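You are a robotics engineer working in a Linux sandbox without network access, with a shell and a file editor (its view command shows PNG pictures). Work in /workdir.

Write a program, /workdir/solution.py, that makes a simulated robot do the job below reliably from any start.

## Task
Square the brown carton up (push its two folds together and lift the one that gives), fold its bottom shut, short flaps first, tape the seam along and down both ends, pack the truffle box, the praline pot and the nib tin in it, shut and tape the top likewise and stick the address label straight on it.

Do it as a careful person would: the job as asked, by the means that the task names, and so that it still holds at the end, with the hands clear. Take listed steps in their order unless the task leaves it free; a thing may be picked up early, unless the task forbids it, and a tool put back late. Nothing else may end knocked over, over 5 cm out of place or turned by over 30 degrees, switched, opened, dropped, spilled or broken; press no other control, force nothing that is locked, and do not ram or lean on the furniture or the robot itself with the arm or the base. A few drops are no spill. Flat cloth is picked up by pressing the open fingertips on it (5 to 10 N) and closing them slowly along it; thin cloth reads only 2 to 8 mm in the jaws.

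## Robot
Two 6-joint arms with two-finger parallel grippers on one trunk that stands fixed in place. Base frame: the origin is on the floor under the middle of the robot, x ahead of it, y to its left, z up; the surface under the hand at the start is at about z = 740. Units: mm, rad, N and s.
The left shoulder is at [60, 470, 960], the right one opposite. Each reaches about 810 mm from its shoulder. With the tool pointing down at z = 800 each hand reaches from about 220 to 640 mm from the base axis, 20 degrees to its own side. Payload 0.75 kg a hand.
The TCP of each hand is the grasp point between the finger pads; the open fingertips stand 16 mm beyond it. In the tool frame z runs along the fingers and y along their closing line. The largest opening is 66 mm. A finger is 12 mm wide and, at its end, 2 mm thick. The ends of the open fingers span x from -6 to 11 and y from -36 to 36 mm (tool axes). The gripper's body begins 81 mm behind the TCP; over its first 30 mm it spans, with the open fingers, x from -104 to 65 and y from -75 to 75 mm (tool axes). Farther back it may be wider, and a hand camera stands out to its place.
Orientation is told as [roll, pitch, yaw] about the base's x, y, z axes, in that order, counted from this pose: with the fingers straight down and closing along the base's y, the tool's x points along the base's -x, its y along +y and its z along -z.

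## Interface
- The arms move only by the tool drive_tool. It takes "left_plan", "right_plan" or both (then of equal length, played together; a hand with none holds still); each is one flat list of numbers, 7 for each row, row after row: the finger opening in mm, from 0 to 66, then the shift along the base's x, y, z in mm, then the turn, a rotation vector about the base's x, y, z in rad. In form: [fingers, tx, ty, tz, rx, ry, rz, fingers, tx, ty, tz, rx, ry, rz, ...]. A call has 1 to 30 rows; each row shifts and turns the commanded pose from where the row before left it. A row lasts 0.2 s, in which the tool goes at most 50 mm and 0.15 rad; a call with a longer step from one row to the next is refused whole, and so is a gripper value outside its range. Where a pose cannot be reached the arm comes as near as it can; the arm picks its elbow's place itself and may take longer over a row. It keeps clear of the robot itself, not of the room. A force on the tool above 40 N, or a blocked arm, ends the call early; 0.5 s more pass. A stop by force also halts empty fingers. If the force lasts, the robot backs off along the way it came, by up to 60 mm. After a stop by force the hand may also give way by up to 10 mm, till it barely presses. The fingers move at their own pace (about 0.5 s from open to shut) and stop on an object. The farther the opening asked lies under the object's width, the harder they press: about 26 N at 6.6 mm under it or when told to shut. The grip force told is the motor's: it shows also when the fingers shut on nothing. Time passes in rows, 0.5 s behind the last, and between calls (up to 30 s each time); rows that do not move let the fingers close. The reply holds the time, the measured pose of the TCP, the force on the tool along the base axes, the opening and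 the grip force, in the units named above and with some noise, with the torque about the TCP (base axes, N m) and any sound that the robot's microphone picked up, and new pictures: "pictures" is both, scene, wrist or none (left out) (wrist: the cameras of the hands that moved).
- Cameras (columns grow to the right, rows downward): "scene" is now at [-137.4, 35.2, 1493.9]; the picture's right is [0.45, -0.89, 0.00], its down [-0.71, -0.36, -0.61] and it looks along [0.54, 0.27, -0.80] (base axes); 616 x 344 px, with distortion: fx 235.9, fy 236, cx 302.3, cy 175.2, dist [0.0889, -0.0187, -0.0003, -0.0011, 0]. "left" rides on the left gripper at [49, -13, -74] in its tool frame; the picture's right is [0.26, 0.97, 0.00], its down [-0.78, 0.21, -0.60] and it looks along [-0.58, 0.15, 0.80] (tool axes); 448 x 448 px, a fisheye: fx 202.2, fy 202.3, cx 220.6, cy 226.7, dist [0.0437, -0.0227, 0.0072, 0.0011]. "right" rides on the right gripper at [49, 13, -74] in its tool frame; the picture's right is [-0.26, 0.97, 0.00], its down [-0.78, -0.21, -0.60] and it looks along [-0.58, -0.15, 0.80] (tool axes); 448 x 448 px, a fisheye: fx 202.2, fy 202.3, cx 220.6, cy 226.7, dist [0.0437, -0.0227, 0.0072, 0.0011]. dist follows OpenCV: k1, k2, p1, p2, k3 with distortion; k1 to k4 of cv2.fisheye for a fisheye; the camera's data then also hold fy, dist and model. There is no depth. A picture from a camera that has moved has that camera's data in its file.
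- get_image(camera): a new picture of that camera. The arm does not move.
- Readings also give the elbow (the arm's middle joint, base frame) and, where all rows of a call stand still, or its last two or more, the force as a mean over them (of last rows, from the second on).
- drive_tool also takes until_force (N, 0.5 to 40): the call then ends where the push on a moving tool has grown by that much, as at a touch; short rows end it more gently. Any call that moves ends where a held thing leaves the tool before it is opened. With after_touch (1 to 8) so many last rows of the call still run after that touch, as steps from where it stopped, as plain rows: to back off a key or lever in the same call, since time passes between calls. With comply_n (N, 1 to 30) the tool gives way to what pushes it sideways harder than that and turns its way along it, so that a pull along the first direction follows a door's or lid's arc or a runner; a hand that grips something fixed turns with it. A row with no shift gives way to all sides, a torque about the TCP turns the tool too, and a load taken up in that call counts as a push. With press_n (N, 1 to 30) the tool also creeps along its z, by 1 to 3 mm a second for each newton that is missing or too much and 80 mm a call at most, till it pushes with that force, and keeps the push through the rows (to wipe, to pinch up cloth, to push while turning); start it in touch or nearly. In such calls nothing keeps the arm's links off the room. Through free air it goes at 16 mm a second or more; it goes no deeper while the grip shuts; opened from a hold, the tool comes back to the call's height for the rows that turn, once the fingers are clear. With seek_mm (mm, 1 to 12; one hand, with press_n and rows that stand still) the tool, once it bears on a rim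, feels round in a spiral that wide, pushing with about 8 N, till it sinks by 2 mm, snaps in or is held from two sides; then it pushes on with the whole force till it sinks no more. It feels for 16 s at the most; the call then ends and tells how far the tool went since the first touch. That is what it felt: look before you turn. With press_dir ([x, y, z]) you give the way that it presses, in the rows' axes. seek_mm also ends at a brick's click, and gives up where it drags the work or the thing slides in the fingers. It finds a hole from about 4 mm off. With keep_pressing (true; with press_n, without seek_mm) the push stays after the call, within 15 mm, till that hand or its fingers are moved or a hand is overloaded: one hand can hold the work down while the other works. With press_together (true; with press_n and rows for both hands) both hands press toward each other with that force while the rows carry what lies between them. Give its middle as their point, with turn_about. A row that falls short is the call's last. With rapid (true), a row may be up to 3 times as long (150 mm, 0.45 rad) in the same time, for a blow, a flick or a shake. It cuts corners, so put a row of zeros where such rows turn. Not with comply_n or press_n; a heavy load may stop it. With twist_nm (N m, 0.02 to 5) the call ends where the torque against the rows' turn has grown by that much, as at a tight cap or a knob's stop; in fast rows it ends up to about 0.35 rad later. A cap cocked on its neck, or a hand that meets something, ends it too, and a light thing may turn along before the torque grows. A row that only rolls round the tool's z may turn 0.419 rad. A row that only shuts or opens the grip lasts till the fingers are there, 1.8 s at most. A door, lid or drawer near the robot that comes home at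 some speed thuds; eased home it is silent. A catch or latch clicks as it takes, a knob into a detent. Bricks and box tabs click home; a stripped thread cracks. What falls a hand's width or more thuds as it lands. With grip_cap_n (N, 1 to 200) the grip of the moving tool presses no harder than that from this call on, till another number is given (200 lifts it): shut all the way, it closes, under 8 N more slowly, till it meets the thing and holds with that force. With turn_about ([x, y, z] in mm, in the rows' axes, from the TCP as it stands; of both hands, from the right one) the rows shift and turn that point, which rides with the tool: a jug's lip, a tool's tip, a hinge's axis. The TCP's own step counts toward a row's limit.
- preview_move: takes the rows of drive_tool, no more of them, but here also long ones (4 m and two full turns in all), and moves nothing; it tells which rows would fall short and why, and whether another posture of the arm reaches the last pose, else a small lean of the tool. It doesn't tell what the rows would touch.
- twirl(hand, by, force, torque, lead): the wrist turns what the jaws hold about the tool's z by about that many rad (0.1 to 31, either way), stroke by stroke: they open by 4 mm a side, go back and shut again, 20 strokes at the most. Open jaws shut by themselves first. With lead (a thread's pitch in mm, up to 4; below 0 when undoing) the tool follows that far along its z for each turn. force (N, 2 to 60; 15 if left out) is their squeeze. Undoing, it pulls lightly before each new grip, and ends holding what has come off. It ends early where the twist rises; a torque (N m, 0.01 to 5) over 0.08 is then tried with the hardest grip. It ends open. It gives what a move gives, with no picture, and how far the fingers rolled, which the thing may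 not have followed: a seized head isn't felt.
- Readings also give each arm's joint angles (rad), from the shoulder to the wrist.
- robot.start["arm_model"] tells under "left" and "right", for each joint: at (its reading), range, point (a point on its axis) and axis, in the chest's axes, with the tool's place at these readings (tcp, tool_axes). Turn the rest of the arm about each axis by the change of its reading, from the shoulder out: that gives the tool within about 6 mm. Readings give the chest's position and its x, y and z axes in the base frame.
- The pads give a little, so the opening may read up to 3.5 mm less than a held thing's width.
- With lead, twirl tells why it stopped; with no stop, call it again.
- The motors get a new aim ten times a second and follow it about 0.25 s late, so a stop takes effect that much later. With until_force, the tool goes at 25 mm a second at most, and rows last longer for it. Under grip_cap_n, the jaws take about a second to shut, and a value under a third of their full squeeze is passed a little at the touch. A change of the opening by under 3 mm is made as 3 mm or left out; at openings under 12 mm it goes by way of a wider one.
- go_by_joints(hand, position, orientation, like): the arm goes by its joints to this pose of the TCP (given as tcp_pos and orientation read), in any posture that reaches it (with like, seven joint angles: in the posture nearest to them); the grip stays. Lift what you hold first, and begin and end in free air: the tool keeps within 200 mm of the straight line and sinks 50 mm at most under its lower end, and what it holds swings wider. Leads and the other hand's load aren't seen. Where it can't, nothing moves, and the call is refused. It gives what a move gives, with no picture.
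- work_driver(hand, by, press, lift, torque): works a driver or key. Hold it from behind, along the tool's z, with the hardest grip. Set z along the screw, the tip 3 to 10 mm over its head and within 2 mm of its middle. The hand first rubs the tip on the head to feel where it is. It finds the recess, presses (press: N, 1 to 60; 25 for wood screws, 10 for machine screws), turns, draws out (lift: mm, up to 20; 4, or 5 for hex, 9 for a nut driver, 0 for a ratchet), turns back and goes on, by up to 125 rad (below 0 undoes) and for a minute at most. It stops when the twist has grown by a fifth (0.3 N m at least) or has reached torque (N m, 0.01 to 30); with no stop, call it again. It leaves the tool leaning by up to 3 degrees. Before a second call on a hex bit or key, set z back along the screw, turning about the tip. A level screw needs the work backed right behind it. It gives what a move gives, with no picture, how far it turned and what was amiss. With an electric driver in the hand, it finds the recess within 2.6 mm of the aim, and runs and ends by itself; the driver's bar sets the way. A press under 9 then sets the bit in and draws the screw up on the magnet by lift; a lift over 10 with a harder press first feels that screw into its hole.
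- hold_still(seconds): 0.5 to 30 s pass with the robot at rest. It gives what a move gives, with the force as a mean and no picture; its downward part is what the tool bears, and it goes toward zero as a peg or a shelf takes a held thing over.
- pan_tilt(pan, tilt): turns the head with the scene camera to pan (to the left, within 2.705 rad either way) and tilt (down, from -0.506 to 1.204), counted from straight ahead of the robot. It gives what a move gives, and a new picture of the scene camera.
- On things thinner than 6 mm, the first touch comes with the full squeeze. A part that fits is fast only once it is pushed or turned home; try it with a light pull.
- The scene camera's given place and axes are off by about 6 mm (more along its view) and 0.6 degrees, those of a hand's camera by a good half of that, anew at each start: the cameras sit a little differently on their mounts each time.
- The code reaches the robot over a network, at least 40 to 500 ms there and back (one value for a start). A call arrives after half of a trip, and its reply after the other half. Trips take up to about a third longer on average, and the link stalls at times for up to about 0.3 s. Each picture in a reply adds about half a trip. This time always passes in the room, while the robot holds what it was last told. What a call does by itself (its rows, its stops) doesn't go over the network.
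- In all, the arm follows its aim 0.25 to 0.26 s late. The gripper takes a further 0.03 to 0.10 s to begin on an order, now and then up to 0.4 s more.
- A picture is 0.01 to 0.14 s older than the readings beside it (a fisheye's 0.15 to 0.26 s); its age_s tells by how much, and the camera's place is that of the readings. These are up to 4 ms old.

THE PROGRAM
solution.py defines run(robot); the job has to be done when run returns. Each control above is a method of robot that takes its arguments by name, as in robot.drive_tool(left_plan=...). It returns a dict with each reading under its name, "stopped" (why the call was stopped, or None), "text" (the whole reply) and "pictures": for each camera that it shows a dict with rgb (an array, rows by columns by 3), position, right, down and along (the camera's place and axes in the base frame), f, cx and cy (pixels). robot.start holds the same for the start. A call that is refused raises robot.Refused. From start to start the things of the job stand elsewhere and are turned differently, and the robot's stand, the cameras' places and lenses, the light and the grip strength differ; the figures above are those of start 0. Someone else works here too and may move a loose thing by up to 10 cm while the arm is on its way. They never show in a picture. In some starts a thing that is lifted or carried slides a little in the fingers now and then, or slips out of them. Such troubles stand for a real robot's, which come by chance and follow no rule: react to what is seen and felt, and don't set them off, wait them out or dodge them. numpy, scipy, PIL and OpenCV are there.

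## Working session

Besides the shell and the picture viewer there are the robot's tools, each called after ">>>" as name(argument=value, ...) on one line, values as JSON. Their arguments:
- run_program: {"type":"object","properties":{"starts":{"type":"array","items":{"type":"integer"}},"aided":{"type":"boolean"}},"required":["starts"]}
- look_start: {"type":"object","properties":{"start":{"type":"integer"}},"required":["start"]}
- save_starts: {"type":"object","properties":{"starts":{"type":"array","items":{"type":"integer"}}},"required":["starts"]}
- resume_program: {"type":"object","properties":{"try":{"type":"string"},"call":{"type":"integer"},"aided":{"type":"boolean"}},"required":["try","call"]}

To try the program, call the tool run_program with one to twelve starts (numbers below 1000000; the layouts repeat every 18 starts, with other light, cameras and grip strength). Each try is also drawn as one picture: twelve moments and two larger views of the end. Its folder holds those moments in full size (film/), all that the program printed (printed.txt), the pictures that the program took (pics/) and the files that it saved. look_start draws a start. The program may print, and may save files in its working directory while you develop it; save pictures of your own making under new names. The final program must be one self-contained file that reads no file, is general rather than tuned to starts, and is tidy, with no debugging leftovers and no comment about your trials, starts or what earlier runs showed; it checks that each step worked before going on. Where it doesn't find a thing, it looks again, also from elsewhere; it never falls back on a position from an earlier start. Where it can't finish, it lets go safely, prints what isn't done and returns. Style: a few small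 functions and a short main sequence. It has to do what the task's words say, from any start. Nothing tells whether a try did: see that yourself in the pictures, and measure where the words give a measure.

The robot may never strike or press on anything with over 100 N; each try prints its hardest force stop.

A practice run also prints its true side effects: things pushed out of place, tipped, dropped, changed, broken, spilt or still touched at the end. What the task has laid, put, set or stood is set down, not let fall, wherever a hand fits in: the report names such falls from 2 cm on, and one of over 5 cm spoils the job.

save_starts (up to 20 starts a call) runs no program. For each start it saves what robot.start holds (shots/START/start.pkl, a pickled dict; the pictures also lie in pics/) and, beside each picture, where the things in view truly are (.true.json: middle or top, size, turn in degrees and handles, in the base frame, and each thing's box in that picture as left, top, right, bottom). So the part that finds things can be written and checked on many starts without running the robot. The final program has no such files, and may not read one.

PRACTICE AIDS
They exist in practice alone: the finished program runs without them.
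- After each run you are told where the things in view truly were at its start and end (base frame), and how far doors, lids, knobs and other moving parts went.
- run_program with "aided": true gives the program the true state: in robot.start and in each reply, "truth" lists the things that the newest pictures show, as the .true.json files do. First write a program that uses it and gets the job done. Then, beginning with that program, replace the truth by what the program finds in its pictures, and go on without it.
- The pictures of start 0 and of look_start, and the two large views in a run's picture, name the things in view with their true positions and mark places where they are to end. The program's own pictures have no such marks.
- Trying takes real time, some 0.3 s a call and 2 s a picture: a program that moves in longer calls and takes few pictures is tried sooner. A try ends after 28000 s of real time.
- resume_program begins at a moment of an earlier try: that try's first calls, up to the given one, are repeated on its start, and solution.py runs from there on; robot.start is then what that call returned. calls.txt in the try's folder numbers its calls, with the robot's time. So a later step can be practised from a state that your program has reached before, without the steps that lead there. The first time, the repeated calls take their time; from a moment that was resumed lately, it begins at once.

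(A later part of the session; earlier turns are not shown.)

```bash
cd /workdir; cat fin/4_motion.py
```

```text
# ---------------------------------------------------------------- moving the arms

STIFFNESS, FRICTION = vec(43, 265, 227, 12, 37, 10), vec(1.5, 13, 5, 3, 3, 3) / 1000
NO_PUSH, DECK_EDGE = np.zeros(3), vec(178, 0, 833)
Aim = namedtuple("Aim", "p R opening push", defaults=(None, None))


def tips(point, R, opening=None, push=None):
    return Aim(point - 16 * R[:, 2], R, opening, push)


@cache
def hand_shape(hand, opening):
    """Points all over the fingers, the rail, the cameras and the wrist."""
    half = (66 if opening is None else opening) / 2
    fingers = [grid((2 - wide, 2 + wide), (-half - thick, -half, half, half + thick), [z])
               for z, wide, thick in ((16, 6, 2), (1, 12, 8), (-14, 19, 15), (-45, 30, 28))]
    camera = grid((36, 62), (-14, 14), (-60, -86)) + Y * 13 * HANDS[hand]
    return np.vstack([*fingers, camera, grid((-25, 25), (-75, -38, 0, 38, 75), (-72, -100)),
                      grid((-45, -75, -104), (-22, 22), (-100, -130)), grid((-25, 25), (-30, 30), (-140, -200))])


class Arm:
    """Commands a soft arm so that it truly gets to its aim, and pushes there as asked."""

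    def __init__(self, cell, hand):
        self.cell, self.hand, self.calibration = cell, hand, cell.calibrations[hand]
        self.opening, self.push, self.push_point, self.holding = 66, NO_PUSH, np.zeros(3), None
        self.aim, self.drag, self.command = self.q, np.zeros(6), forward(hand, self.q - sag(self.q))
        self.bias, self.error = np.zeros(6), np.zeros(6)

    @property
    def q(self):
        return joint_reading(self.cell.reply, self.hand)

    @property
    def width(self):
        return self.cell.reply[self.hand + "_width"]

    @property
    def loaded(self):
        return isinstance(self.holding, Held) and self.width > 15

    @property
    def pose(self):
        return Aim(*true_pose(self.hand, self.q, self.calibration))

    @property
    def goal(self):
        return Aim(*true_pose(self.hand, self.aim, self.calibration))

    def points(self, aim):
        return aim.p + hand_shape(self.hand, aim.opening) @ aim.R.T

    def ease(self, aim, things=()):
        """The room (mm, or hundredths of a radian) that a pose leaves to the things, the robot and the joints' ends."""
        q, wrist = joints_for(self.hand, aim.p, aim.R, self.calibration), aim.p - aim.R[:, 2] * HAND
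        span, points = norm(wrist - shoulder(self.hand)), self.points(aim)
        deck = min(((points - DECK_EDGE)[:, ::2].max(1) - 10).min(), ((wrist - DECK_EDGE)[::2] - (27, 32)).max())
        return min(100 * margin(q), 100 * q[4] - 20, 600 - span, span - 170, deck, *[distance(thing, points) for thing in things])

    def row(self, q, opening, push, bias):
        self.drag = np.clip(self.drag + (q - self.aim) / 0.003, -1, 1)
        self.aim, self.opening, self.push, self.bias = q, opening, push, bias
        p, R = forward(self.hand, q - sag(q) + FRICTION * self.drag + torques(self.hand, q, push, self.push_point) / STIFFNESS)
        shift, spin = p - bias[:3] - self.command[0], rotvec(turn(-bias[3:]) @ R @ self.command[1].T)
        excess = max(1, norm(shift) / 49.5, norm(spin) / 0.149)
        self.command = self.command[0] + shift / excess, turn(spin / excess) @ self.command[1]
        return [float(value) for value in (opening, *shift / excess, *spin / excess)]

    def move(self, way, **options):
        self.cell.move({self: way}, **options)

    def shift(self, offset, opening=None, push=None, **options):
        self.move(Aim(self.goal.p + offset, self.goal.R, opening, push), **options)

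    def bear_down(self, force):
        self.move(self.pose._replace(push=-Z * force), trim=0)

    def grip(self, opening, hold=3, **options):
        self.shift(0 * Z, opening, hold=hold, trim=0, **options)

    def travel(self, aim, floor=950, trim=0.6):
        """Goes by the joints, with the shoulder raised so that the hand and its load pass above `floor`."""
        shape, swing = hand_shape(self.hand, 66), 0.13
        if self.holding:
            shape, swing = np.vstack([shape, self.holding.in_tool(np.vstack(self.holding.thing.bulk))]), 0.08

        def raised(q):
            p, R = true_pose(self.hand, q, self.calibration)
            low = p[2] + (shape @ R[2]).min()
            return q if low > floor - 3 or q[1] < -1 else raised(q - np.eye(6)[1] * (floor - low) / 800)

        end = joints_for(self.hand, aim.p, aim.R, self.calibration)
        way = np.array([self.aim, *map(raised, np.linspace(self.aim, end, 2 + int(abs(end - self.aim).max() / 0.15))), end])
        spots = np.array([forward(self.hand, q)[0] for q in way])
        swings, steps = (norm(np.diff(path, axis=0), axis=1) for path in (way, spots))
        rows = np.r_[0, np.cumsum(np.maximum(swings / swing, steps / 30))]
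        track = np.array([np.interp(np.linspace(0, rows[-1], 2 + int(rows[-1])), rows, joint) for joint in way.T]).T
        opening = self.opening if aim.opening is None else aim.opening
        self.cell.play({self: [(q, opening, self.push) for q in track[1:]]}, hold=1, trim=trim)

    def park(self, floor=950):
        self.travel(Aim(vec(320, -430 * HANDS[self.hand], 1060), lean(0, 15)), floor, trim=0)


class Cell:
    """The robot, and what it knows of the things on its table."""

    def __init__(self, robot):
        self.robot, self.reply = robot, robot.start
        self.calibrations = {camera: np.zeros(17) for camera in (*HANDS, "scene")}
        self.left, self.right = self.arms = [Arm(self, hand) for hand in HANDS]
        self.carton, self.gun, self.label = Carton(), tape_gun(), address_label()
        self.goods = [truffle_box(), praline_pot(), nib_tin()]
        self.edge, self.gun_home, self.random = 220, None, np.random.default_rng(0)
        self.label_taken = self.retrying = False

    @property
    def others(self):
        return [*self.goods, self.gun, self.label]

    @property
    def table(self):
        return grid(np.arange(self.edge + 15, 740, 8), range(-620, 440, 8), [0])

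    def both(self, left_way, right_way, **options):
        self.move({self.left: left_way, self.right: right_way}, **options)

    def move(self, ways, step=15, swing=0.11, hold=2, trim=0.8, **options):
        """Takes arms through their aims in straight lines, by `step` mm or `swing` rad a row."""
        tracks = {arm: [(arm.aim, arm.opening, arm.push)] for arm in ways}
        for aims in zip(*[way if isinstance(way, list) else [way] for way in ways.values()]):
            starts = [true_pose(arm.hand, track[-1][0], arm.calibration) for arm, track in tracks.items()]
            legs = [(aim.p - p, rotvec(aim.R @ R.T)) for aim, (p, R) in zip(aims, starts)]
            whirl = max(abs(joints_for(arm.hand, aim.p, aim.R, arm.calibration, track[-1][0]) - track[-1][0]).max()
                        for (arm, track), aim in zip(tracks.items(), aims))
            count = 1 + int(max(whirl / 0.12, *[max(norm(shift) / step, norm(spin) / swing) for shift, spin in legs]))
            for (arm, track), aim, (p, R), (shift, spin) in zip(tracks.items(), aims, starts, legs):
                _, opening, push = track[-1]
                for share in np.arange(1, count + 1) / count:
                    q = joints_for(arm.hand, p + shift * share, turn(spin * share) @ R, arm.calibration, track[-1][0])
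                    track.append((q, opening if aim.opening is None else aim.opening,
                                  push if aim.push is None else push + (aim.push - push) * share))
        self.play({arm: track[1:] for arm, track in tracks.items()}, hold, trim, **options)

    def play(self, tracks, hold, trim, **options):
        """Sends the rows. In free air, `trim` is the share of the remaining error that the next move makes up for."""
        for arm, track in tracks.items():
            require(min(margin(q) for q, *_ in track) > 0, f"the {arm.hand} arm cannot reach its aim")
            biases = np.linspace(arm.bias, arm.bias + arm.error, len(track) + 1)[1:]
            track[:] = [(*state, bias) for state, bias in zip(track, biases)]
            track += track[-1:] * hold
        done = 0
        while done < len(track):
            plans = {arm.hand + "_plan": sum((arm.row(*state) for state in tracks[arm][done:done + 30]), []) for arm in tracks}
            self.reply = self.robot.drive_tool(**plans, **options)
            if not self.reply["stopped"] and "out of reach" not in self.reply["text"]:
                done += 30
                continue
            for arm, track in tracks.items():
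                arm.aim, arm.command, arm.bias, arm.error = arm.q, tool_pose(self.reply, arm.hand), np.zeros(6), np.zeros(6)
                track[:] = [(*state, arm.bias) for *state, _ in track]
            let_go = "left the tool" in self.reply["text"] and not any(arm.holding for arm in tracks)
            require(let_go, self.reply["stopped"] or "a pose is out of reach")
            done += np.argmin([norm(q - arm.aim) for q, *_ in track[done:done + 30]])
        for arm in tracks:
            arm.error = trim * np.r_[arm.pose.p - arm.goal.p, 0.75 * rotvec(arm.pose.R @ arm.goal.R.T)]

    def wait(self, seconds):
        self.reply = self.robot.hold_still(seconds=seconds)

    def look(self, camera):
        return View(camera, self.robot.get_image(camera=camera)["pictures"][camera], self.reply, self.calibrations[camera])

    def find(self, thing, flaps=(), least=0.3):
        """Looks for a thing all over the table, from the head and then from each hand."""
        before = thing.place.copy()
        for camera in ("scene", *HANDS):
            if search(self.look(camera), thing, self.table, thing.yaws, flaps) > least:
                return
            thing.place[:] = before
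        raise Trouble(f"the {thing.name} is not to be seen as it should be")

    def track(self, thing, camera="scene", flaps=()):
        """Measures a thing again, even if it has been shoved aside, and returns how far it has gone."""
        before = thing.place.copy()
        yaws = before[2] + np.unique(np.arange(-40, 41, 5) * (thing.spread[2] > 0))
        if search(self.look(camera), thing, around(before), yaws, flaps) < (0.5 if camera == "scene" else 0.4):
            thing.place[:] = before
            self.find(thing, flaps, 0.5)
        return norm((thing.place - before)[:3])


# ---------------------------------------------------------------- picking up and setting down

def come_to(cell, aims):
    """Brings hands next to the carton, and makes sure that it is still where it was."""
    for _ in range(3):
        for arm, aim in aims().items():
            arm.travel(aim, floor=cell.carton.rim)
        if cell.track(cell.carton) < 8:
            return
    raise Trouble("the carton does not stay in its place")


def roomiest(grasps, things=()):
    """The first of the grasps that has room enough where the thing now is, else the one that has the most."""
    return lambda: max(grasps, key=lambda grasp: min(6, grasp.ease(grasp.thing.place, things, (0, 75))))


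def pick_up(cell, thing, choose, floor, squeeze):
    """Takes a thing by the grasp that `choose` finds, and follows it if it is moved while the hand is on its way."""
    for _ in range(4):
        held = choose()
        arm = held.arm
        arm.travel(held.over(thing.place, 75)._replace(opening=held.opening), floor)
        if cell.track(thing, arm.hand) < 10:
            arm.move(held.over(thing.place, 45))
            if cell.track(thing, arm.hand) < 10:
                break
    else:
        raise Trouble(f"the {thing.name} does not stay in its place")
    arm.move(held.over(thing.place, 28))
    arm.move(held.over(thing.place), step=5, until_force=20)
    arm.grip(0, hold=7, grip_cap_n=squeeze)
    arm.holding = held
    require(arm.loaded, f"the {thing.name} is not between the fingers")
    return held


def check_hold(cell, held):
    """Sees how far a thing has swung and slid between the fingers, and returns whether that could be made out."""
    require(held.arm.loaded, f"the {held.thing.name} has slipped out")
    view, hinge = cell.look(held.arm.hand), np.r_[held.R[:, 1], 0, 0, 0]
    best, slip = 0.5, (before := held.slip.copy())
    for swing, reaches in ((0, (8, 5, 3, 3)), *[(swing, (30, 15, 6, 3, 3)) for swing in (0, 0.2, -0.2, 0.4)]):
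        held.slip[:] = before + hinge * swing
        share, = adjust([view], held, [(held.slip, hinge * (hinge @ held.slip), held.spread)], reaches)
        if share > best + 0.2 * (swing != 0):
            best, slip = share, held.slip.copy()
        if best > 0.75:
            break
    held.slip[:] = slip * (abs(slip) > held.slack).any()
    return best > 0.5


def set_down(cell, held, place, floor, hover=80, height=1, checked=True):
    arm = held.arm
    arm.travel(held.over(place, hover), floor)
    if checked:
        check_hold(cell, held)
    for above in (*range(hover - 50, 30, -50), 22, 7):
        arm.move(held.over(place, height + above), step=10 if above > 10 else 5)
    arm.move(held.over(place, height)._replace(push=NO_PUSH), step=3, trim=0)
    require(arm.loaded, f"the {held.thing.name} has slipped out")
    arm.holding, arm.push_point, held.thing.place[:] = None, 0 * Z, place * (held.thing.spread > 0)
    arm.grip(held.opening, grip_cap_n=200)
    arm.shift(Z * hover, step=12)


def put_back(cell, held, home, floor, checked=True):
    """Sets a thing down at `home`, turned no more than the arm's reach calls for."""
    places = home + grid([0], [0], (0, -5, 5, -10, 10, -15, 15))
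    set_down(cell, held, max(places, key=lambda place: min(10, held.ease(place, (), (0, 40, 80)))), floor, checked=checked)
```

```bash
cd /workdir; cat fin/6_close.py
```

```text
# ---------------------------------------------------------------- folding the flaps

LONG_FLAP = {"left": "far", "right": "near"}


def on_flap(carton, wall, radius, angle, gap, tilt, opening, skew=0, aside=0, force=0):
    """Fingertips on the outside of a flap that is folded by `angle`, `radius` from its crease."""
    pivot, span, normal = carton.flap(wall, angle)
    point = pivot + span * radius + normal * gap + carton.wall(wall)[2] * aside
    return tips(point, lean(heading(-carton.wall(wall)[1]) + skew, tilt), opening, -normal * force)


def on_long_flap(carton, hand, angle, gap=6, aside=25):
    force = 4 * min(1, angle / 22) * (gap <= 6)
    return on_flap(carton, LONG_FLAP[hand], 66 - angle / 8, angle, gap, 50, 0, 45 - 5 * HANDS[hand], aside, force)


def fold_short_flaps(cell):
    """Both hands push at once, with the fingertips square enough to the flaps to keep the carton from giving way sideways."""
    carton = cell.carton

    def at(radius, angle, gap, tilt=47):
        return {arm: on_flap(carton, arm.hand, radius, angle, gap, tilt, 60) for arm in cell.arms}

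    come_to(cell, lambda: at(65, 0, 28, 67))
    cell.move(at(60, 0, 15, 67))
    for radius, angle, tilt in ((60, 10, 67), (59, 30, 57), (56, 50, 47), (50, 70, 47), (45, 93, 47)):
        cell.move(at(radius, angle, 7, tilt), step=6, swing=0.07, hold=1)
    cell.wait(2)
    for angle, gap in ((65, 10), (35, 14), (30, 35)):
        cell.move(at(55, angle, gap), step=10, hold=0, trim=0)
    carton.fold(HANDS, 54)


def crease(cell, wall):
    """Squeezes a short flap against its wall from above, so that it stays level when it is let go."""
    right, carton = cell.right, cell.carton

    def astride(opening, height, gap):
        pivot, _, out = carton.flap(wall, 0)
        return tips(pivot - out * (opening / 2 - 2 - gap) + Z * height, frame(-Z, out * -HANDS[wall]), opening)

    come_to(cell, lambda: {right: astride(58, 65, 10)})
    right.move(astride(58, 0, 10), step=6, hold=1)
    right.move(astride(58, -27, 10), step=5)
    right.move(astride(50, -27, 2), step=5)
    right.move(astride(22, -27, 0), step=4, hold=6, trim=0)
    require(right.width < 30, f"the {wall} short flap does not give way")
    cell.wait(4)
    right.move(astride(54, -27, 6), step=5, trim=0)
    right.move(astride(54, 70, 6), step=12, hold=0, trim=0)
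    carton.fold([wall], 88)


def push_long_flaps(cell, arms, angles, aside=25):
    for angle in angles:
        cell.move({arm: on_long_flap(cell.carton, arm.hand, angle, aside=aside) for arm in arms}, step=5, hold=1, trim=0.4)


def release_long_flaps(cell):
    carton = cell.carton
    cell.wait(6)
    cell.move({arm: [on_long_flap(carton, arm.hand, angle, 10) for angle in (70, 50, 35)] for arm in cell.arms}, step=10, trim=0)
    for arm in cell.arms:
        arm.park(floor=carton.rim)
    carton.fold(WALLS, 88)
    carton.fold(LONG_FLAP.values(), 52)
    cell.track(carton, flaps=LONG_FLAP.values())
    require(min(carton.flaps[wall, UPPER] for wall in WALLS) > 38, "a long flap has not folded")


def fold_long_flaps(cell):
    carton = cell.carton
    come_to(cell, lambda: {arm: on_long_flap(carton, arm.hand, 0, 28) for arm in cell.arms[::-1]})
    for gap in (18, 8):
        cell.move({arm: on_long_flap(carton, arm.hand, 0, gap) for arm in cell.arms}, step=6)
    push_long_flaps(cell, cell.arms, range(8, 90, 8))
    release_long_flaps(cell)


def fold_bottom(cell):
    if cell.carton.flaps["near", UPPER] < 25:
        stand_on_end(cell)
        centre(cell)
        fold_short_flaps(cell)
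        cell.left.park(floor=cell.carton.rim)
        for wall in HANDS:
            crease(cell, wall)
    fold_long_flaps(cell)


def fold_top(cell):
    """The pots leave no room to crease the left short flap, so it is held down till the near long flap covers it."""
    left, right, carton = cell.left, cell.right, cell.carton

    def on_left_flap(radius, angle, gap, force=0):
        return on_flap(carton, "left", radius, angle, gap, 44, 0, aside=-36, force=force)

    if carton.flaps["near", UPPER] > 25:
        return fold_long_flaps(cell)
    fold_short_flaps(cell)
    left.move(on_left_flap(60, 30, 45))
    crease(cell, "right")
    come_to(cell, lambda: {right: on_long_flap(carton, "right", 0, 28, 60)})
    right.move(on_long_flap(carton, "right", 0, 12, 60), step=8)
    left.move(on_left_flap(40, 50, 10), step=8, hold=1)
    for angle in (65, 80, 90):
        left.move(on_left_flap(40, angle, 6, (angle - 50) / 8), step=4, trim=0.4)
    left.move(on_left_flap(36, 98, 5, 12), step=3, trim=0)
    left.bear_down(20)
    push_long_flaps(cell, [right], range(8, 90, 8), 60)
    right.move(on_flap(carton, "near", 64, 88, 6, 50, 0, 40, force=4), step=6, trim=0.4)
    right.move(on_flap(carton, "near", 64, 90, 4, 50, 0, 40, force=10), trim=0)
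    right.bear_down(17)
    left.shift(Z * 12 + level(carton.place[2]) * 25, push=NO_PUSH, step=6, hold=0, trim=0)
    left.shift(Z * 50 + level(carton.place[2]) * 60, step=12, hold=0)
    carton.fold(("left", "near"), 88)
    come_to(cell, lambda: {left: on_long_flap(carton, "left", 0, 28)})
    left.move(on_long_flap(carton, "left", 0, 10), step=8)
    push_long_flaps(cell, [left], range(8, 90, 8))
    release_long_flaps(cell)


# ---------------------------------------------------------------- taping

def handle_grasp(pitch, skew=0):
    """The tool's axes in the gun's, with the fingers across the handle and pointing `pitch` degrees towards the nose."""
    return yawed(skew) @ frame(X * np.sin(rad(pitch)) - Z * np.cos(rad(pitch)), -Y)


def take_gun(cell):
    """Once lifted, the gun swings till its handle rests against the hand, and the camera sees the red hub of its roll."""
    right, lying = cell.right, cell.gun
    grasps = [Held(right, lying, GUN_GRIP, handle_grasp(pitch, skew), 50) for skew in (0, -4, 4, -8, 8) for pitch in (44, 37, 30)]
    gun = pick_up(cell, lying, roomiest(grasps), cell.carton.rim, 200)
    if cell.gun_home is None:
        cell.gun_home = lying.place.copy()
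    gun.R, gun.slack, gun.colour, gun.parts = handle_grasp(53), 0, "hub", [ring(GUN_ROLL + Z * 25.5, 37)]
    right.push_point = gun.in_tool(GUN_ROLL)
    right.shift(Z * 60, push=Z * 4, step=8, hold=3, trim=0)
    require(check_hold(cell, gun), "the tape gun does not sit in the hand as it should")
    return gun


def hold_down(cell, along, far, skew, opening):
    """The left fingertips come down on the long flaps and keep them and the carton in place."""
    spot, R = cell.carton.top(along, far), lean(cell.carton.place[2] + 180 + skew, 50)
    cell.left.move(tips(spot + Z * 38, R, opening), step=10, hold=1)
    cell.left.move([tips(spot + Z * up, R, push=-Z * force) for up, force in ((22, 2), (10, 5), (4, 9))], step=4, trim=0)


def run_tape(cell, gun):
    """Up the right wall, along the seam and down the left wall, steered by where the roller is seen to be."""
    left, right, carton = cell.left, cell.right, cell.carton
    t = level(carton.place[2])
    steady = copy(gun)

    def aim(along, up, rake):
        return steady.aim(GUN_ROLLER, carton.top(along, 0, up), frame(np.cross(Z, t), -t) @ yawed(-rake))

    def roll(*way, against=NO_PUSH, force=0, gain=0.8, step=5, swing=0.05, hold=2):
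        pressing = {"press_n": force, "press_dir": against.tolist()} if force else {}
        right.move([aim(*stop) for stop in way], step=step, swing=swing, hold=hold, trim=0, **pressing)
        check_hold(cell, gun)
        error = gun.at(GUN_ROLLER) - carton.top(way[-1][0], 0, way[-1][1])
        require(norm(error) < 45, "the tape gun has left its path")
        right.error[:3] = gain * (error - against * (against @ error))
        return way[-1][1] + error[2]

    right.travel(aim(-170, 25, 50), floor=carton.top()[2] + 60)
    require(check_hold(cell, gun), "the tape gun does not sit in the hand as it should")
    steady.slip = gun.slip.copy()
    roll((-164, 10, 50))
    roll((-149, -37, 52), step=15)
    roll((-132, -43, 52))
    roll((-128, -43, 52), against=t, force=4, hold=28)
    roll((-126, -12, 50), against=t, force=4, step=3)
    roll((-126, 14, 46), step=3, gain=1)
    roll((-104, 16, 0), swing=0.08)
    roll((-102, 13, 0), against=-Z, force=2, hold=24)
    for along, rake in ((-70, -8), (-30, -12)):
        roll((along, 12, rake), against=-Z, force=1.5)
    left.shift(Z * 45 + t * 30, push=NO_PUSH, step=8, hold=0, trim=0)
    hold_down(cell, 60, 58, -45, 0)
    for along in (20, 70, 96):
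        roll((along, 12, -12), against=-Z, force=1.5)
    roll((98, 32, -12), gain=1)
    roll((118, 18, -52), swing=0.08)
    roll((130, 14, -52), (131, -2, -52))
    roll((126, -2, -52), against=-t, force=4, hold=14)
    for up in (-10, -18, -25, -30, -34, -37, -40):
        if roll((126, up, -52), against=-t, force=4, step=3) < -38:
            break
    for along, rake in ((126, -42), (126, -34), (129, -26)):
        roll((along, -41, rake), against=t)
    for along, up in ((150, -35), (155, -25), (155, 40)):
        roll((along, up, -26), step=8, gain=1)
    right.travel(aim(-164, 100, 10), floor=carton.top()[2] + 110)
    left.shift(Z * 45, push=NO_PUSH, step=8, trim=0)
    left.park()


def is_taped(view, carton, spots):
    """Whether the (along, up) spots on the seam's line are warmer in colour than the card on both sides."""
    rgb = sample(view.rgb, view.project(np.array([[carton.top(along, far, up) for far in (0, -42, 42)] for along, up in spots])))
    warmth = np.log(rgb[..., 0] / rgb[..., 2])
    return (warmth[:, 0] - warmth[:, 1:].min(1) > 0.2).all()


def check_tape(cell):
    carton = cell.carton
    cell.track(carton, flaps=LONG_FLAP.values())
    require(min(carton.flaps[wall, UPPER] for wall in WALLS) > 68, "the long flaps have come open")
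    carton.fold(WALLS, 90)
    require(is_taped(cell.look("scene"), carton, grid(range(-95, 96, 10), [0])), "the tape does not cover the seam")
    for arm in cell.arms:
        side = HANDS[arm.hand]
        arm.travel(Aim(carton.top(-190 * side, 0, 30), lean(carton.place[2] + 97 - 97 * side, 40), 66), floor=carton.top()[2] + 30)
        taped = is_taped(cell.look(arm.hand), carton, grid([-114 * side], (-10, -20, -30)))
        arm.park()
        require(taped, f"the tape does not run down the {arm.hand} end")


def tape_seam(cell):
    left, carton = cell.left, cell.carton
    centre(cell)
    gun = take_gun(cell)
    come_to(cell, lambda: {left: tips(carton.top(8, 0, 60), lean(carton.place[2] + 180, 50), 66)})
    hold_down(cell, 8, 0, 0, 66)
    carton.fold(WALLS, 90)
    cell.track(carton)
    run_tape(cell, gun)
    aside = 0 if carton.flaps["far", LOWER] > 45 else -60  # out of the way till the carton has been turned over
    put_back(cell, gun, cell.gun_home + Y * aside, carton.top()[2] + 50)
    check_tape(cell)


# ---------------------------------------------------------------- carrying the carton between both hands

def between_hands(cell, p, yaw, tilt=82, roll=0, gap=0, force=9):
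    """The left fingertips are a pivot on one end wall; the right ones press on the other and can roll the carton round."""
    t = level(yaw)
    spin, pivot = turn(-t * rad(roll)), lean(yaw + 184, 77, -55)
    driver = spin @ lean(yaw, tilt if roll < 90 else 180 - tilt, 180)
    return {cell.left: tips(p + t * (114 + gap) - spin @ Z * 11, pivot, 0, -t * force),
            cell.right: tips(p - t * (114 + gap + 6 * np.cos(rad(tilt))) - driver @ X * 2, driver, 50, t * force)}


def carry(cell, *stops, step=4, swing=0.03, trim=0, hold=1):
    poses = [between_hands(cell, *stop) for stop in stops]
    cell.move({arm: [pose[arm] for pose in poses] for arm in cell.arms}, step=step, swing=swing, trim=trim, hold=hold)


def clamp(cell, depth):
    """Presses on both end walls, `depth` under the top, and lifts the carton a little."""
    carton = cell.carton
    come_to(cell, lambda: between_hands(cell, carton.top(up=35 - depth), carton.place[2], gap=32, force=0))
    for gap, force in ((20, 0), (6, 0), (0, 0), (0, 4.5), (0, 9)):
        stop = carton.top(up=gap * 0.7 - depth), carton.place[2], 82, 0, gap, force
        carry(cell, stop, step=3 + gap / 4, trim=0.8 * (gap > 0), hold=2)
    carry(cell, (carton.top(up=15 - depth), carton.place[2]), hold=0)


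def unclamp(cell, place, height, roll):
    end = vec(*place[:2], TABLE + height)
    carry(cell, (end + Z * 20, place[2], 82, roll), (end, place[2], 82, roll))
    for force in (4.5, 0):
        carry(cell, (end, place[2], 82, roll, 0, force), hold=2)
    carry(cell, (end + Z * 10, place[2], 80, roll, 20, 0), step=6, swing=0.08)
    carry(cell, (end + Z * 150, place[2], 65, roll, 45, 0), step=20, swing=0.08)
    cell.carton.place[:] = place
    for arm in cell.arms:
        arm.park()


def centre(cell):
    """Brings the upturned carton back to its work place if it has wandered."""
    if cell.carton.flaps["far", LOWER] < 45 and norm((cell.carton.place - WORK_PLACE)[:3] * (1, 1, 3)) > 18:
        clamp(cell, 30)
        unclamp(cell, WORK_PLACE, 145, 0)
        cell.track(cell.carton)


def turn_over(cell):
    carton, high = cell.carton, vec(390, -155, 895)
    if carton.flaps["far", LOWER] > 45:
        return
    centre(cell)
    clamp(cell, 75)
    carry(cell, (high, 122, 90))
    carry(cell, *[(high, 122, 90, roll) for roll in range(20, 181, 20)], swing=0.12)
    for wall in WALLS:
        carton.flaps[wall, LOWER][0], carton.flaps[wall, UPPER][0] = 90, 0
    unclamp(cell, vec(390, -168, 125, 90), 76, 180)
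    cell.track(carton)
```

```bash
cd /workdir; cat fin/9_main.py; cat fin/7_pack.py
```

```text
# ---------------------------------------------------------------- the job

STEPS = [("finding the carton", survey), ("calibrating the arms", calibrate), ("squaring the carton up", square_up),
         ("standing it bottom up", stand_on_end), ("folding the bottom", fold_bottom), ("taping the bottom", tape_seam),
         ("turning it over", turn_over), ("packing the truffle box", pack_next), ("packing the praline pot", pack_next),
         ("packing the nib tin", pack_next), ("folding the top", fold_top), ("taping the top", tape_seam),
         ("sticking the label on", stick_label)]


def manages(cell, action, *arguments, **options):
    with suppress(Trouble, ValueError, cell.robot.Refused):
        action(*arguments, **options)
        return True
    return False


def stand_back(cell):
    """Takes the free hands out of the way and puts back what is held. Returns whether both hands are empty."""
    for arm in sorted(cell.arms[::-1], key=lambda arm: arm.holding is not None):
        arm.error[:3] = (arm.pose.p - arm.goal.p) * (arm.loaded or not arm.push.any())
        for above in (0, 40, 80):
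            if arm.loaded:
                manages(cell, put_back, cell, arm.holding, arm.holding.thing.place, cell.carton.rim + above, checked=False)
        if arm.loaded:
            return False
        arm.holding, arm.push_point = None, 0 * Z
        manages(cell, arm.move, arm.pose._replace(opening=min(66, arm.width + 30), push=NO_PUSH), trim=0, grip_cap_n=200)
        manages(cell, arm.park, floor=cell.carton.rim)
    return True


def take_stock(cell):
    """Measures the carton afresh, whatever its corners and its flaps have done."""
    carton, view = cell.carton, cell.look("scene")
    options = [(fit(view, carton) + 0.1, carton)]
    lying = [(corner, 0, 0, 0) for corner in range(2, 103, 20)]
    standing = [(90, 0, 0, 0), (90, 70, 0, 0), (90, 88, 52, 0), (90, 88, 52, 52), (90, 90, 90, 90)]
    for corner, short, near, far in standing if carton.standing else lying:
        guess = deepcopy(carton)
        guess.place[3], guess.spread[3] = corner, 10 * (corner > 2)
        for wall, angle in zip(WALLS, (short, short, near, far)):
            guess.fold([wall], angle)
        options.append((search(view, guess, around(carton.place), carton.yaws), guess))
    cell.carton = max(options, key=lambda option: option[0])[1]


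def attempt(cell, name, step):
    for tries in range(4):
        try:
            cell.retrying = tries > 0
            if cell.retrying:
                take_stock(cell)
            step(cell)
            return True
        except (Trouble, ValueError, cell.robot.Refused) as trouble:
            print(f"Trouble with {name}: {trouble}.")
            if not stand_back(cell):
                break
    return False


def run(robot):
    cell = Cell(robot)
    for number, (name, step) in enumerate(STEPS):
        if not attempt(cell, name, step):
            print("Not done: " + ", ".join(name for name, _ in STEPS[number:]) + ".")
            return
# ---------------------------------------------------------------- packing

# Where each thing goes, counted from the carton's middle, and how the right hand holds it to clear the flaps.
Slot = namedtuple("Slot", "along far heading tilt ahead squeeze top")
SLOTS = {"truffle box": Slot(-20, 0, -90, 28, 28, 12, "red"), "praline pot": Slot(33, 32, -90, 22, 0, 16, "gold"),
         "nib tin": Slot(33, -32, 80, 22, 0, 16, "steel")}


def best_grasp(arm, good, place, obstacles, tilts, aheads):
    """The roomiest grasp near the top of a thing, and its room. `ahead` counts from the middle, the way the fingers are tipped."""
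    options = []
    for tilt, ahead, azimuth in grid(tilts, aheads, range(0, 360, 20 if good.round else 180)):
        grip = level(azimuth) * ahead + Z * (good.size[2] - (10 if good.round else 4))
        grasp = Held(arm, good, grip, lean(azimuth, tilt), min(66, 2 * good.size[1] + 13))
        room = min(30, grasp.ease(place, obstacles), grasp.ease(place, (), [90]))
        options.append((min(room, 15) + room / 4 - abs(ahead) / 9 - abs(tilt - 20) / 20, grasp, room))
    return max(options, key=lambda option: option[0])[1:]


def packing_grasp(cell, good, place, obstacles):
    slot = SLOTS[good.name]
    return best_grasp(cell.right, good, place, obstacles, [slot.tilt], [slot.ahead])


def free_room(cell, good, place, obstacles):
    outline = good.bulk[-1] * FLAT @ yawed(place[2]).T + vec(*place[:2], TABLE)
    outline = np.vstack([outline * share + np.roll(outline, 4, 0) * (1 - share) for share in (0.25, 0.5, 0.75, 1)])
    return min(outline[:, 0].min() - cell.edge + 15, *[distance(thing, outline) for thing in obstacles])


def handover_place(cell, held, obstacles):
    """A free place where the left hand can leave a thing and the right hand can take it."""
    good, options = held.thing, [(-np.inf, None)]
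    for place in grid(range(310, 560, 20), range(-20, 140, 20), [0] if good.round else range(0, 180, 15)):
        room = free_room(cell, good, place, obstacles) + 5
        room = min(room, packing_grasp(cell, good, place, obstacles)[1]) if room > 12 else 0
        for turned in place + grid([0], [0], range(0, 360, 30 if good.round else 180)) if room > 5 else ():
            options.append((min(room, held.ease(turned, obstacles, (0, 95))) - norm((turned - good.place)[:2]) / 100, turned))
    room, place = max(options, key=lambda option: option[0])
    require(room > 0, f"there is no room to hand the {good.name} over")
    return place


def lift_clear(cell, held, obstacles):
    """Lifts a thing up and away from its neighbours."""
    good = held.thing
    away = max(np.vstack([0 * Z, ring(0 * Z, 20)]), key=lambda shift: min(15, free_room(cell, good, good.place + shift, obstacles)))
    way = [held.over(good.place, 8), held.over(good.place + away, 25), held.over(good.place + away, 90)]
    good.place += away
    held.arm.move(way, step=10)
    check_hold(cell, held)


def neighbours(cell, good):
    return [thing for thing in (cell.carton, *cell.others) if thing.name != good.name]


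def require_on_table(cell, good):
    """Guards against taking a part of something else for the thing."""
    require(min(distance(thing, good.at(Z[None])) for thing in neighbours(cell, good)) > 0, f"the {good.name} is not on the table")


def hand_over(cell, held, obstacles):
    set_down(cell, held, handover_place(cell, held, obstacles), 830, hover=95)
    held.arm.park(floor=cell.carton.rim)
    cell.track(held.thing)


def stand_up(cell, good, lying):
    """Takes a toppled thing from its top's side, so that a quarter turn stands it on its base."""
    obstacles, grip = neighbours(cell, good), vec(good.size[2] / 5, 0, 2 * good.size[0] - 25)
    grasps = [Held(arm, lying, grip, turn(X * rad(aside)) @ lean(180, tilt, roll), 66)
              for aside in (0, -20, 20) for arm in cell.arms
              for tilt, roll in ((45, 0), (45, 180), (35, 0), (33, 180), (55, 0), (22, 180))]
    held = pick_up(cell, lying, roomiest(grasps, obstacles), cell.carton.rim, 16)
    lift_clear(cell, held, obstacles)
    good.place[:2] = lying.place[:2]
    held.arm.holding = Held(held.arm, good, (grip - Z * good.size[0]) @ ON_SIDE + Z * good.size[2] / 2, ON_SIDE.T @ held.R, 66)
    hand_over(cell, held.arm.holding, obstacles)


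def recover(cell, good):
    """Looks closely at a thing that may have been dropped or knocked over, and stands it up if it has."""
    upright, lying = deepcopy(good), toppled(good)

    def likeliest(camera, spots):
        view = cell.look(camera)
        merits = {guess: min(1, search(view, guess, spots, guess.yaws)) * colour_score(view, guess) for guess in (upright, lying)}
        return max(merits.items(), key=lambda option: option[1])

    place = likeliest("scene", cell.table)[0].place
    above = vec(*place[:2], TABLE + 116 + 2 * good.size[0])
    aims = [(arm, Aim(above, lean(azimuth, 25), 66)) for arm in cell.arms for azimuth in range(-60, 61, 30)]
    arm, aim = max(aims, key=lambda option: option[0].ease(option[1], [cell.carton]))
    if arm.ease(aim, [cell.carton]) < 0:
        return
    arm.travel(aim, floor=cell.carton.rim)
    found, merit = likeliest(arm.hand, around(place))
    arm.park(floor=cell.carton.rim)
    if merit > 0.25 and found is lying:
        require_on_table(cell, lying)
        stand_up(cell, good, lying)


def stow(cell, good):
    """The right hand stands a thing in the carton. If need be, either hand first moves it to where that one can take it."""
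    carton, slot, obstacles = cell.carton, SLOTS[good.name], neighbours(cell, good)

    def any_grasp(arm):
        return best_grasp(arm, good, good.place, obstacles, range(0, 49, 12), [0] if good.round else (0, -22, 22, -45, 45))

    def right_grasp():
        grasp, room = packing_grasp(cell, good, good.place, obstacles)
        require(room > 0, f"the {good.name} is out of the right hand's reach")
        return grasp

    if packing_grasp(cell, good, good.place, obstacles)[1] < 12:
        mover = max(cell.arms, key=lambda arm: min(4, any_grasp(arm)[1]))
        held = pick_up(cell, good, lambda: any_grasp(mover)[0], carton.rim, slot.squeeze)
        lift_clear(cell, held, obstacles)
        hand_over(cell, held, obstacles)
    held = pick_up(cell, good, right_grasp, carton.rim, slot.squeeze)
    lift_clear(cell, held, obstacles)
    cell.track(carton)
    place = vec(*carton.top(slot.along, slot.far)[:2], carton.place[2] + slot.heading - heading(held.R[:, 2]))
    set_down(cell, held, place, carton.rim - 5, hover=195, height=8)


def is_packed(cell, good):
    """Whether the right hand's camera sees the thing's top at its slot in the carton."""
    right, carton, slot = cell.right, cell.carton, SLOTS[good.name]
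    right.travel(Aim(carton.top(slot.along, slot.far, 165), lean(carton.place[2] + slot.heading, slot.tilt), 66), carton.rim)
    spots = carton.top(slot.along, slot.far, -35) + grid(range(-30, 31, 6), range(-30, 31, 6), [0]) @ carton.pose[1].T
    view = cell.look("right")
    right.park(floor=carton.rim)
    return view.shows(slot.top, spots[:, None] + ring(0 * Z, 6)).max() > 0.6


def pack_next(cell):
    """A thing that has slipped out of the fingers is taken up again, unless it has landed in the carton."""
    good = cell.goods[0]
    cell.track(cell.carton)
    if not (cell.retrying and is_packed(cell, good)):
        for thing in cell.goods[1:]:
            manages(cell, cell.track, thing)
        if cell.retrying:
            recover(cell, good)
        cell.track(good)
        require_on_table(cell, good)
        stow(cell, good)
        require(is_packed(cell, good), f"the {good.name} is not in the carton")
    cell.goods.remove(good)
```

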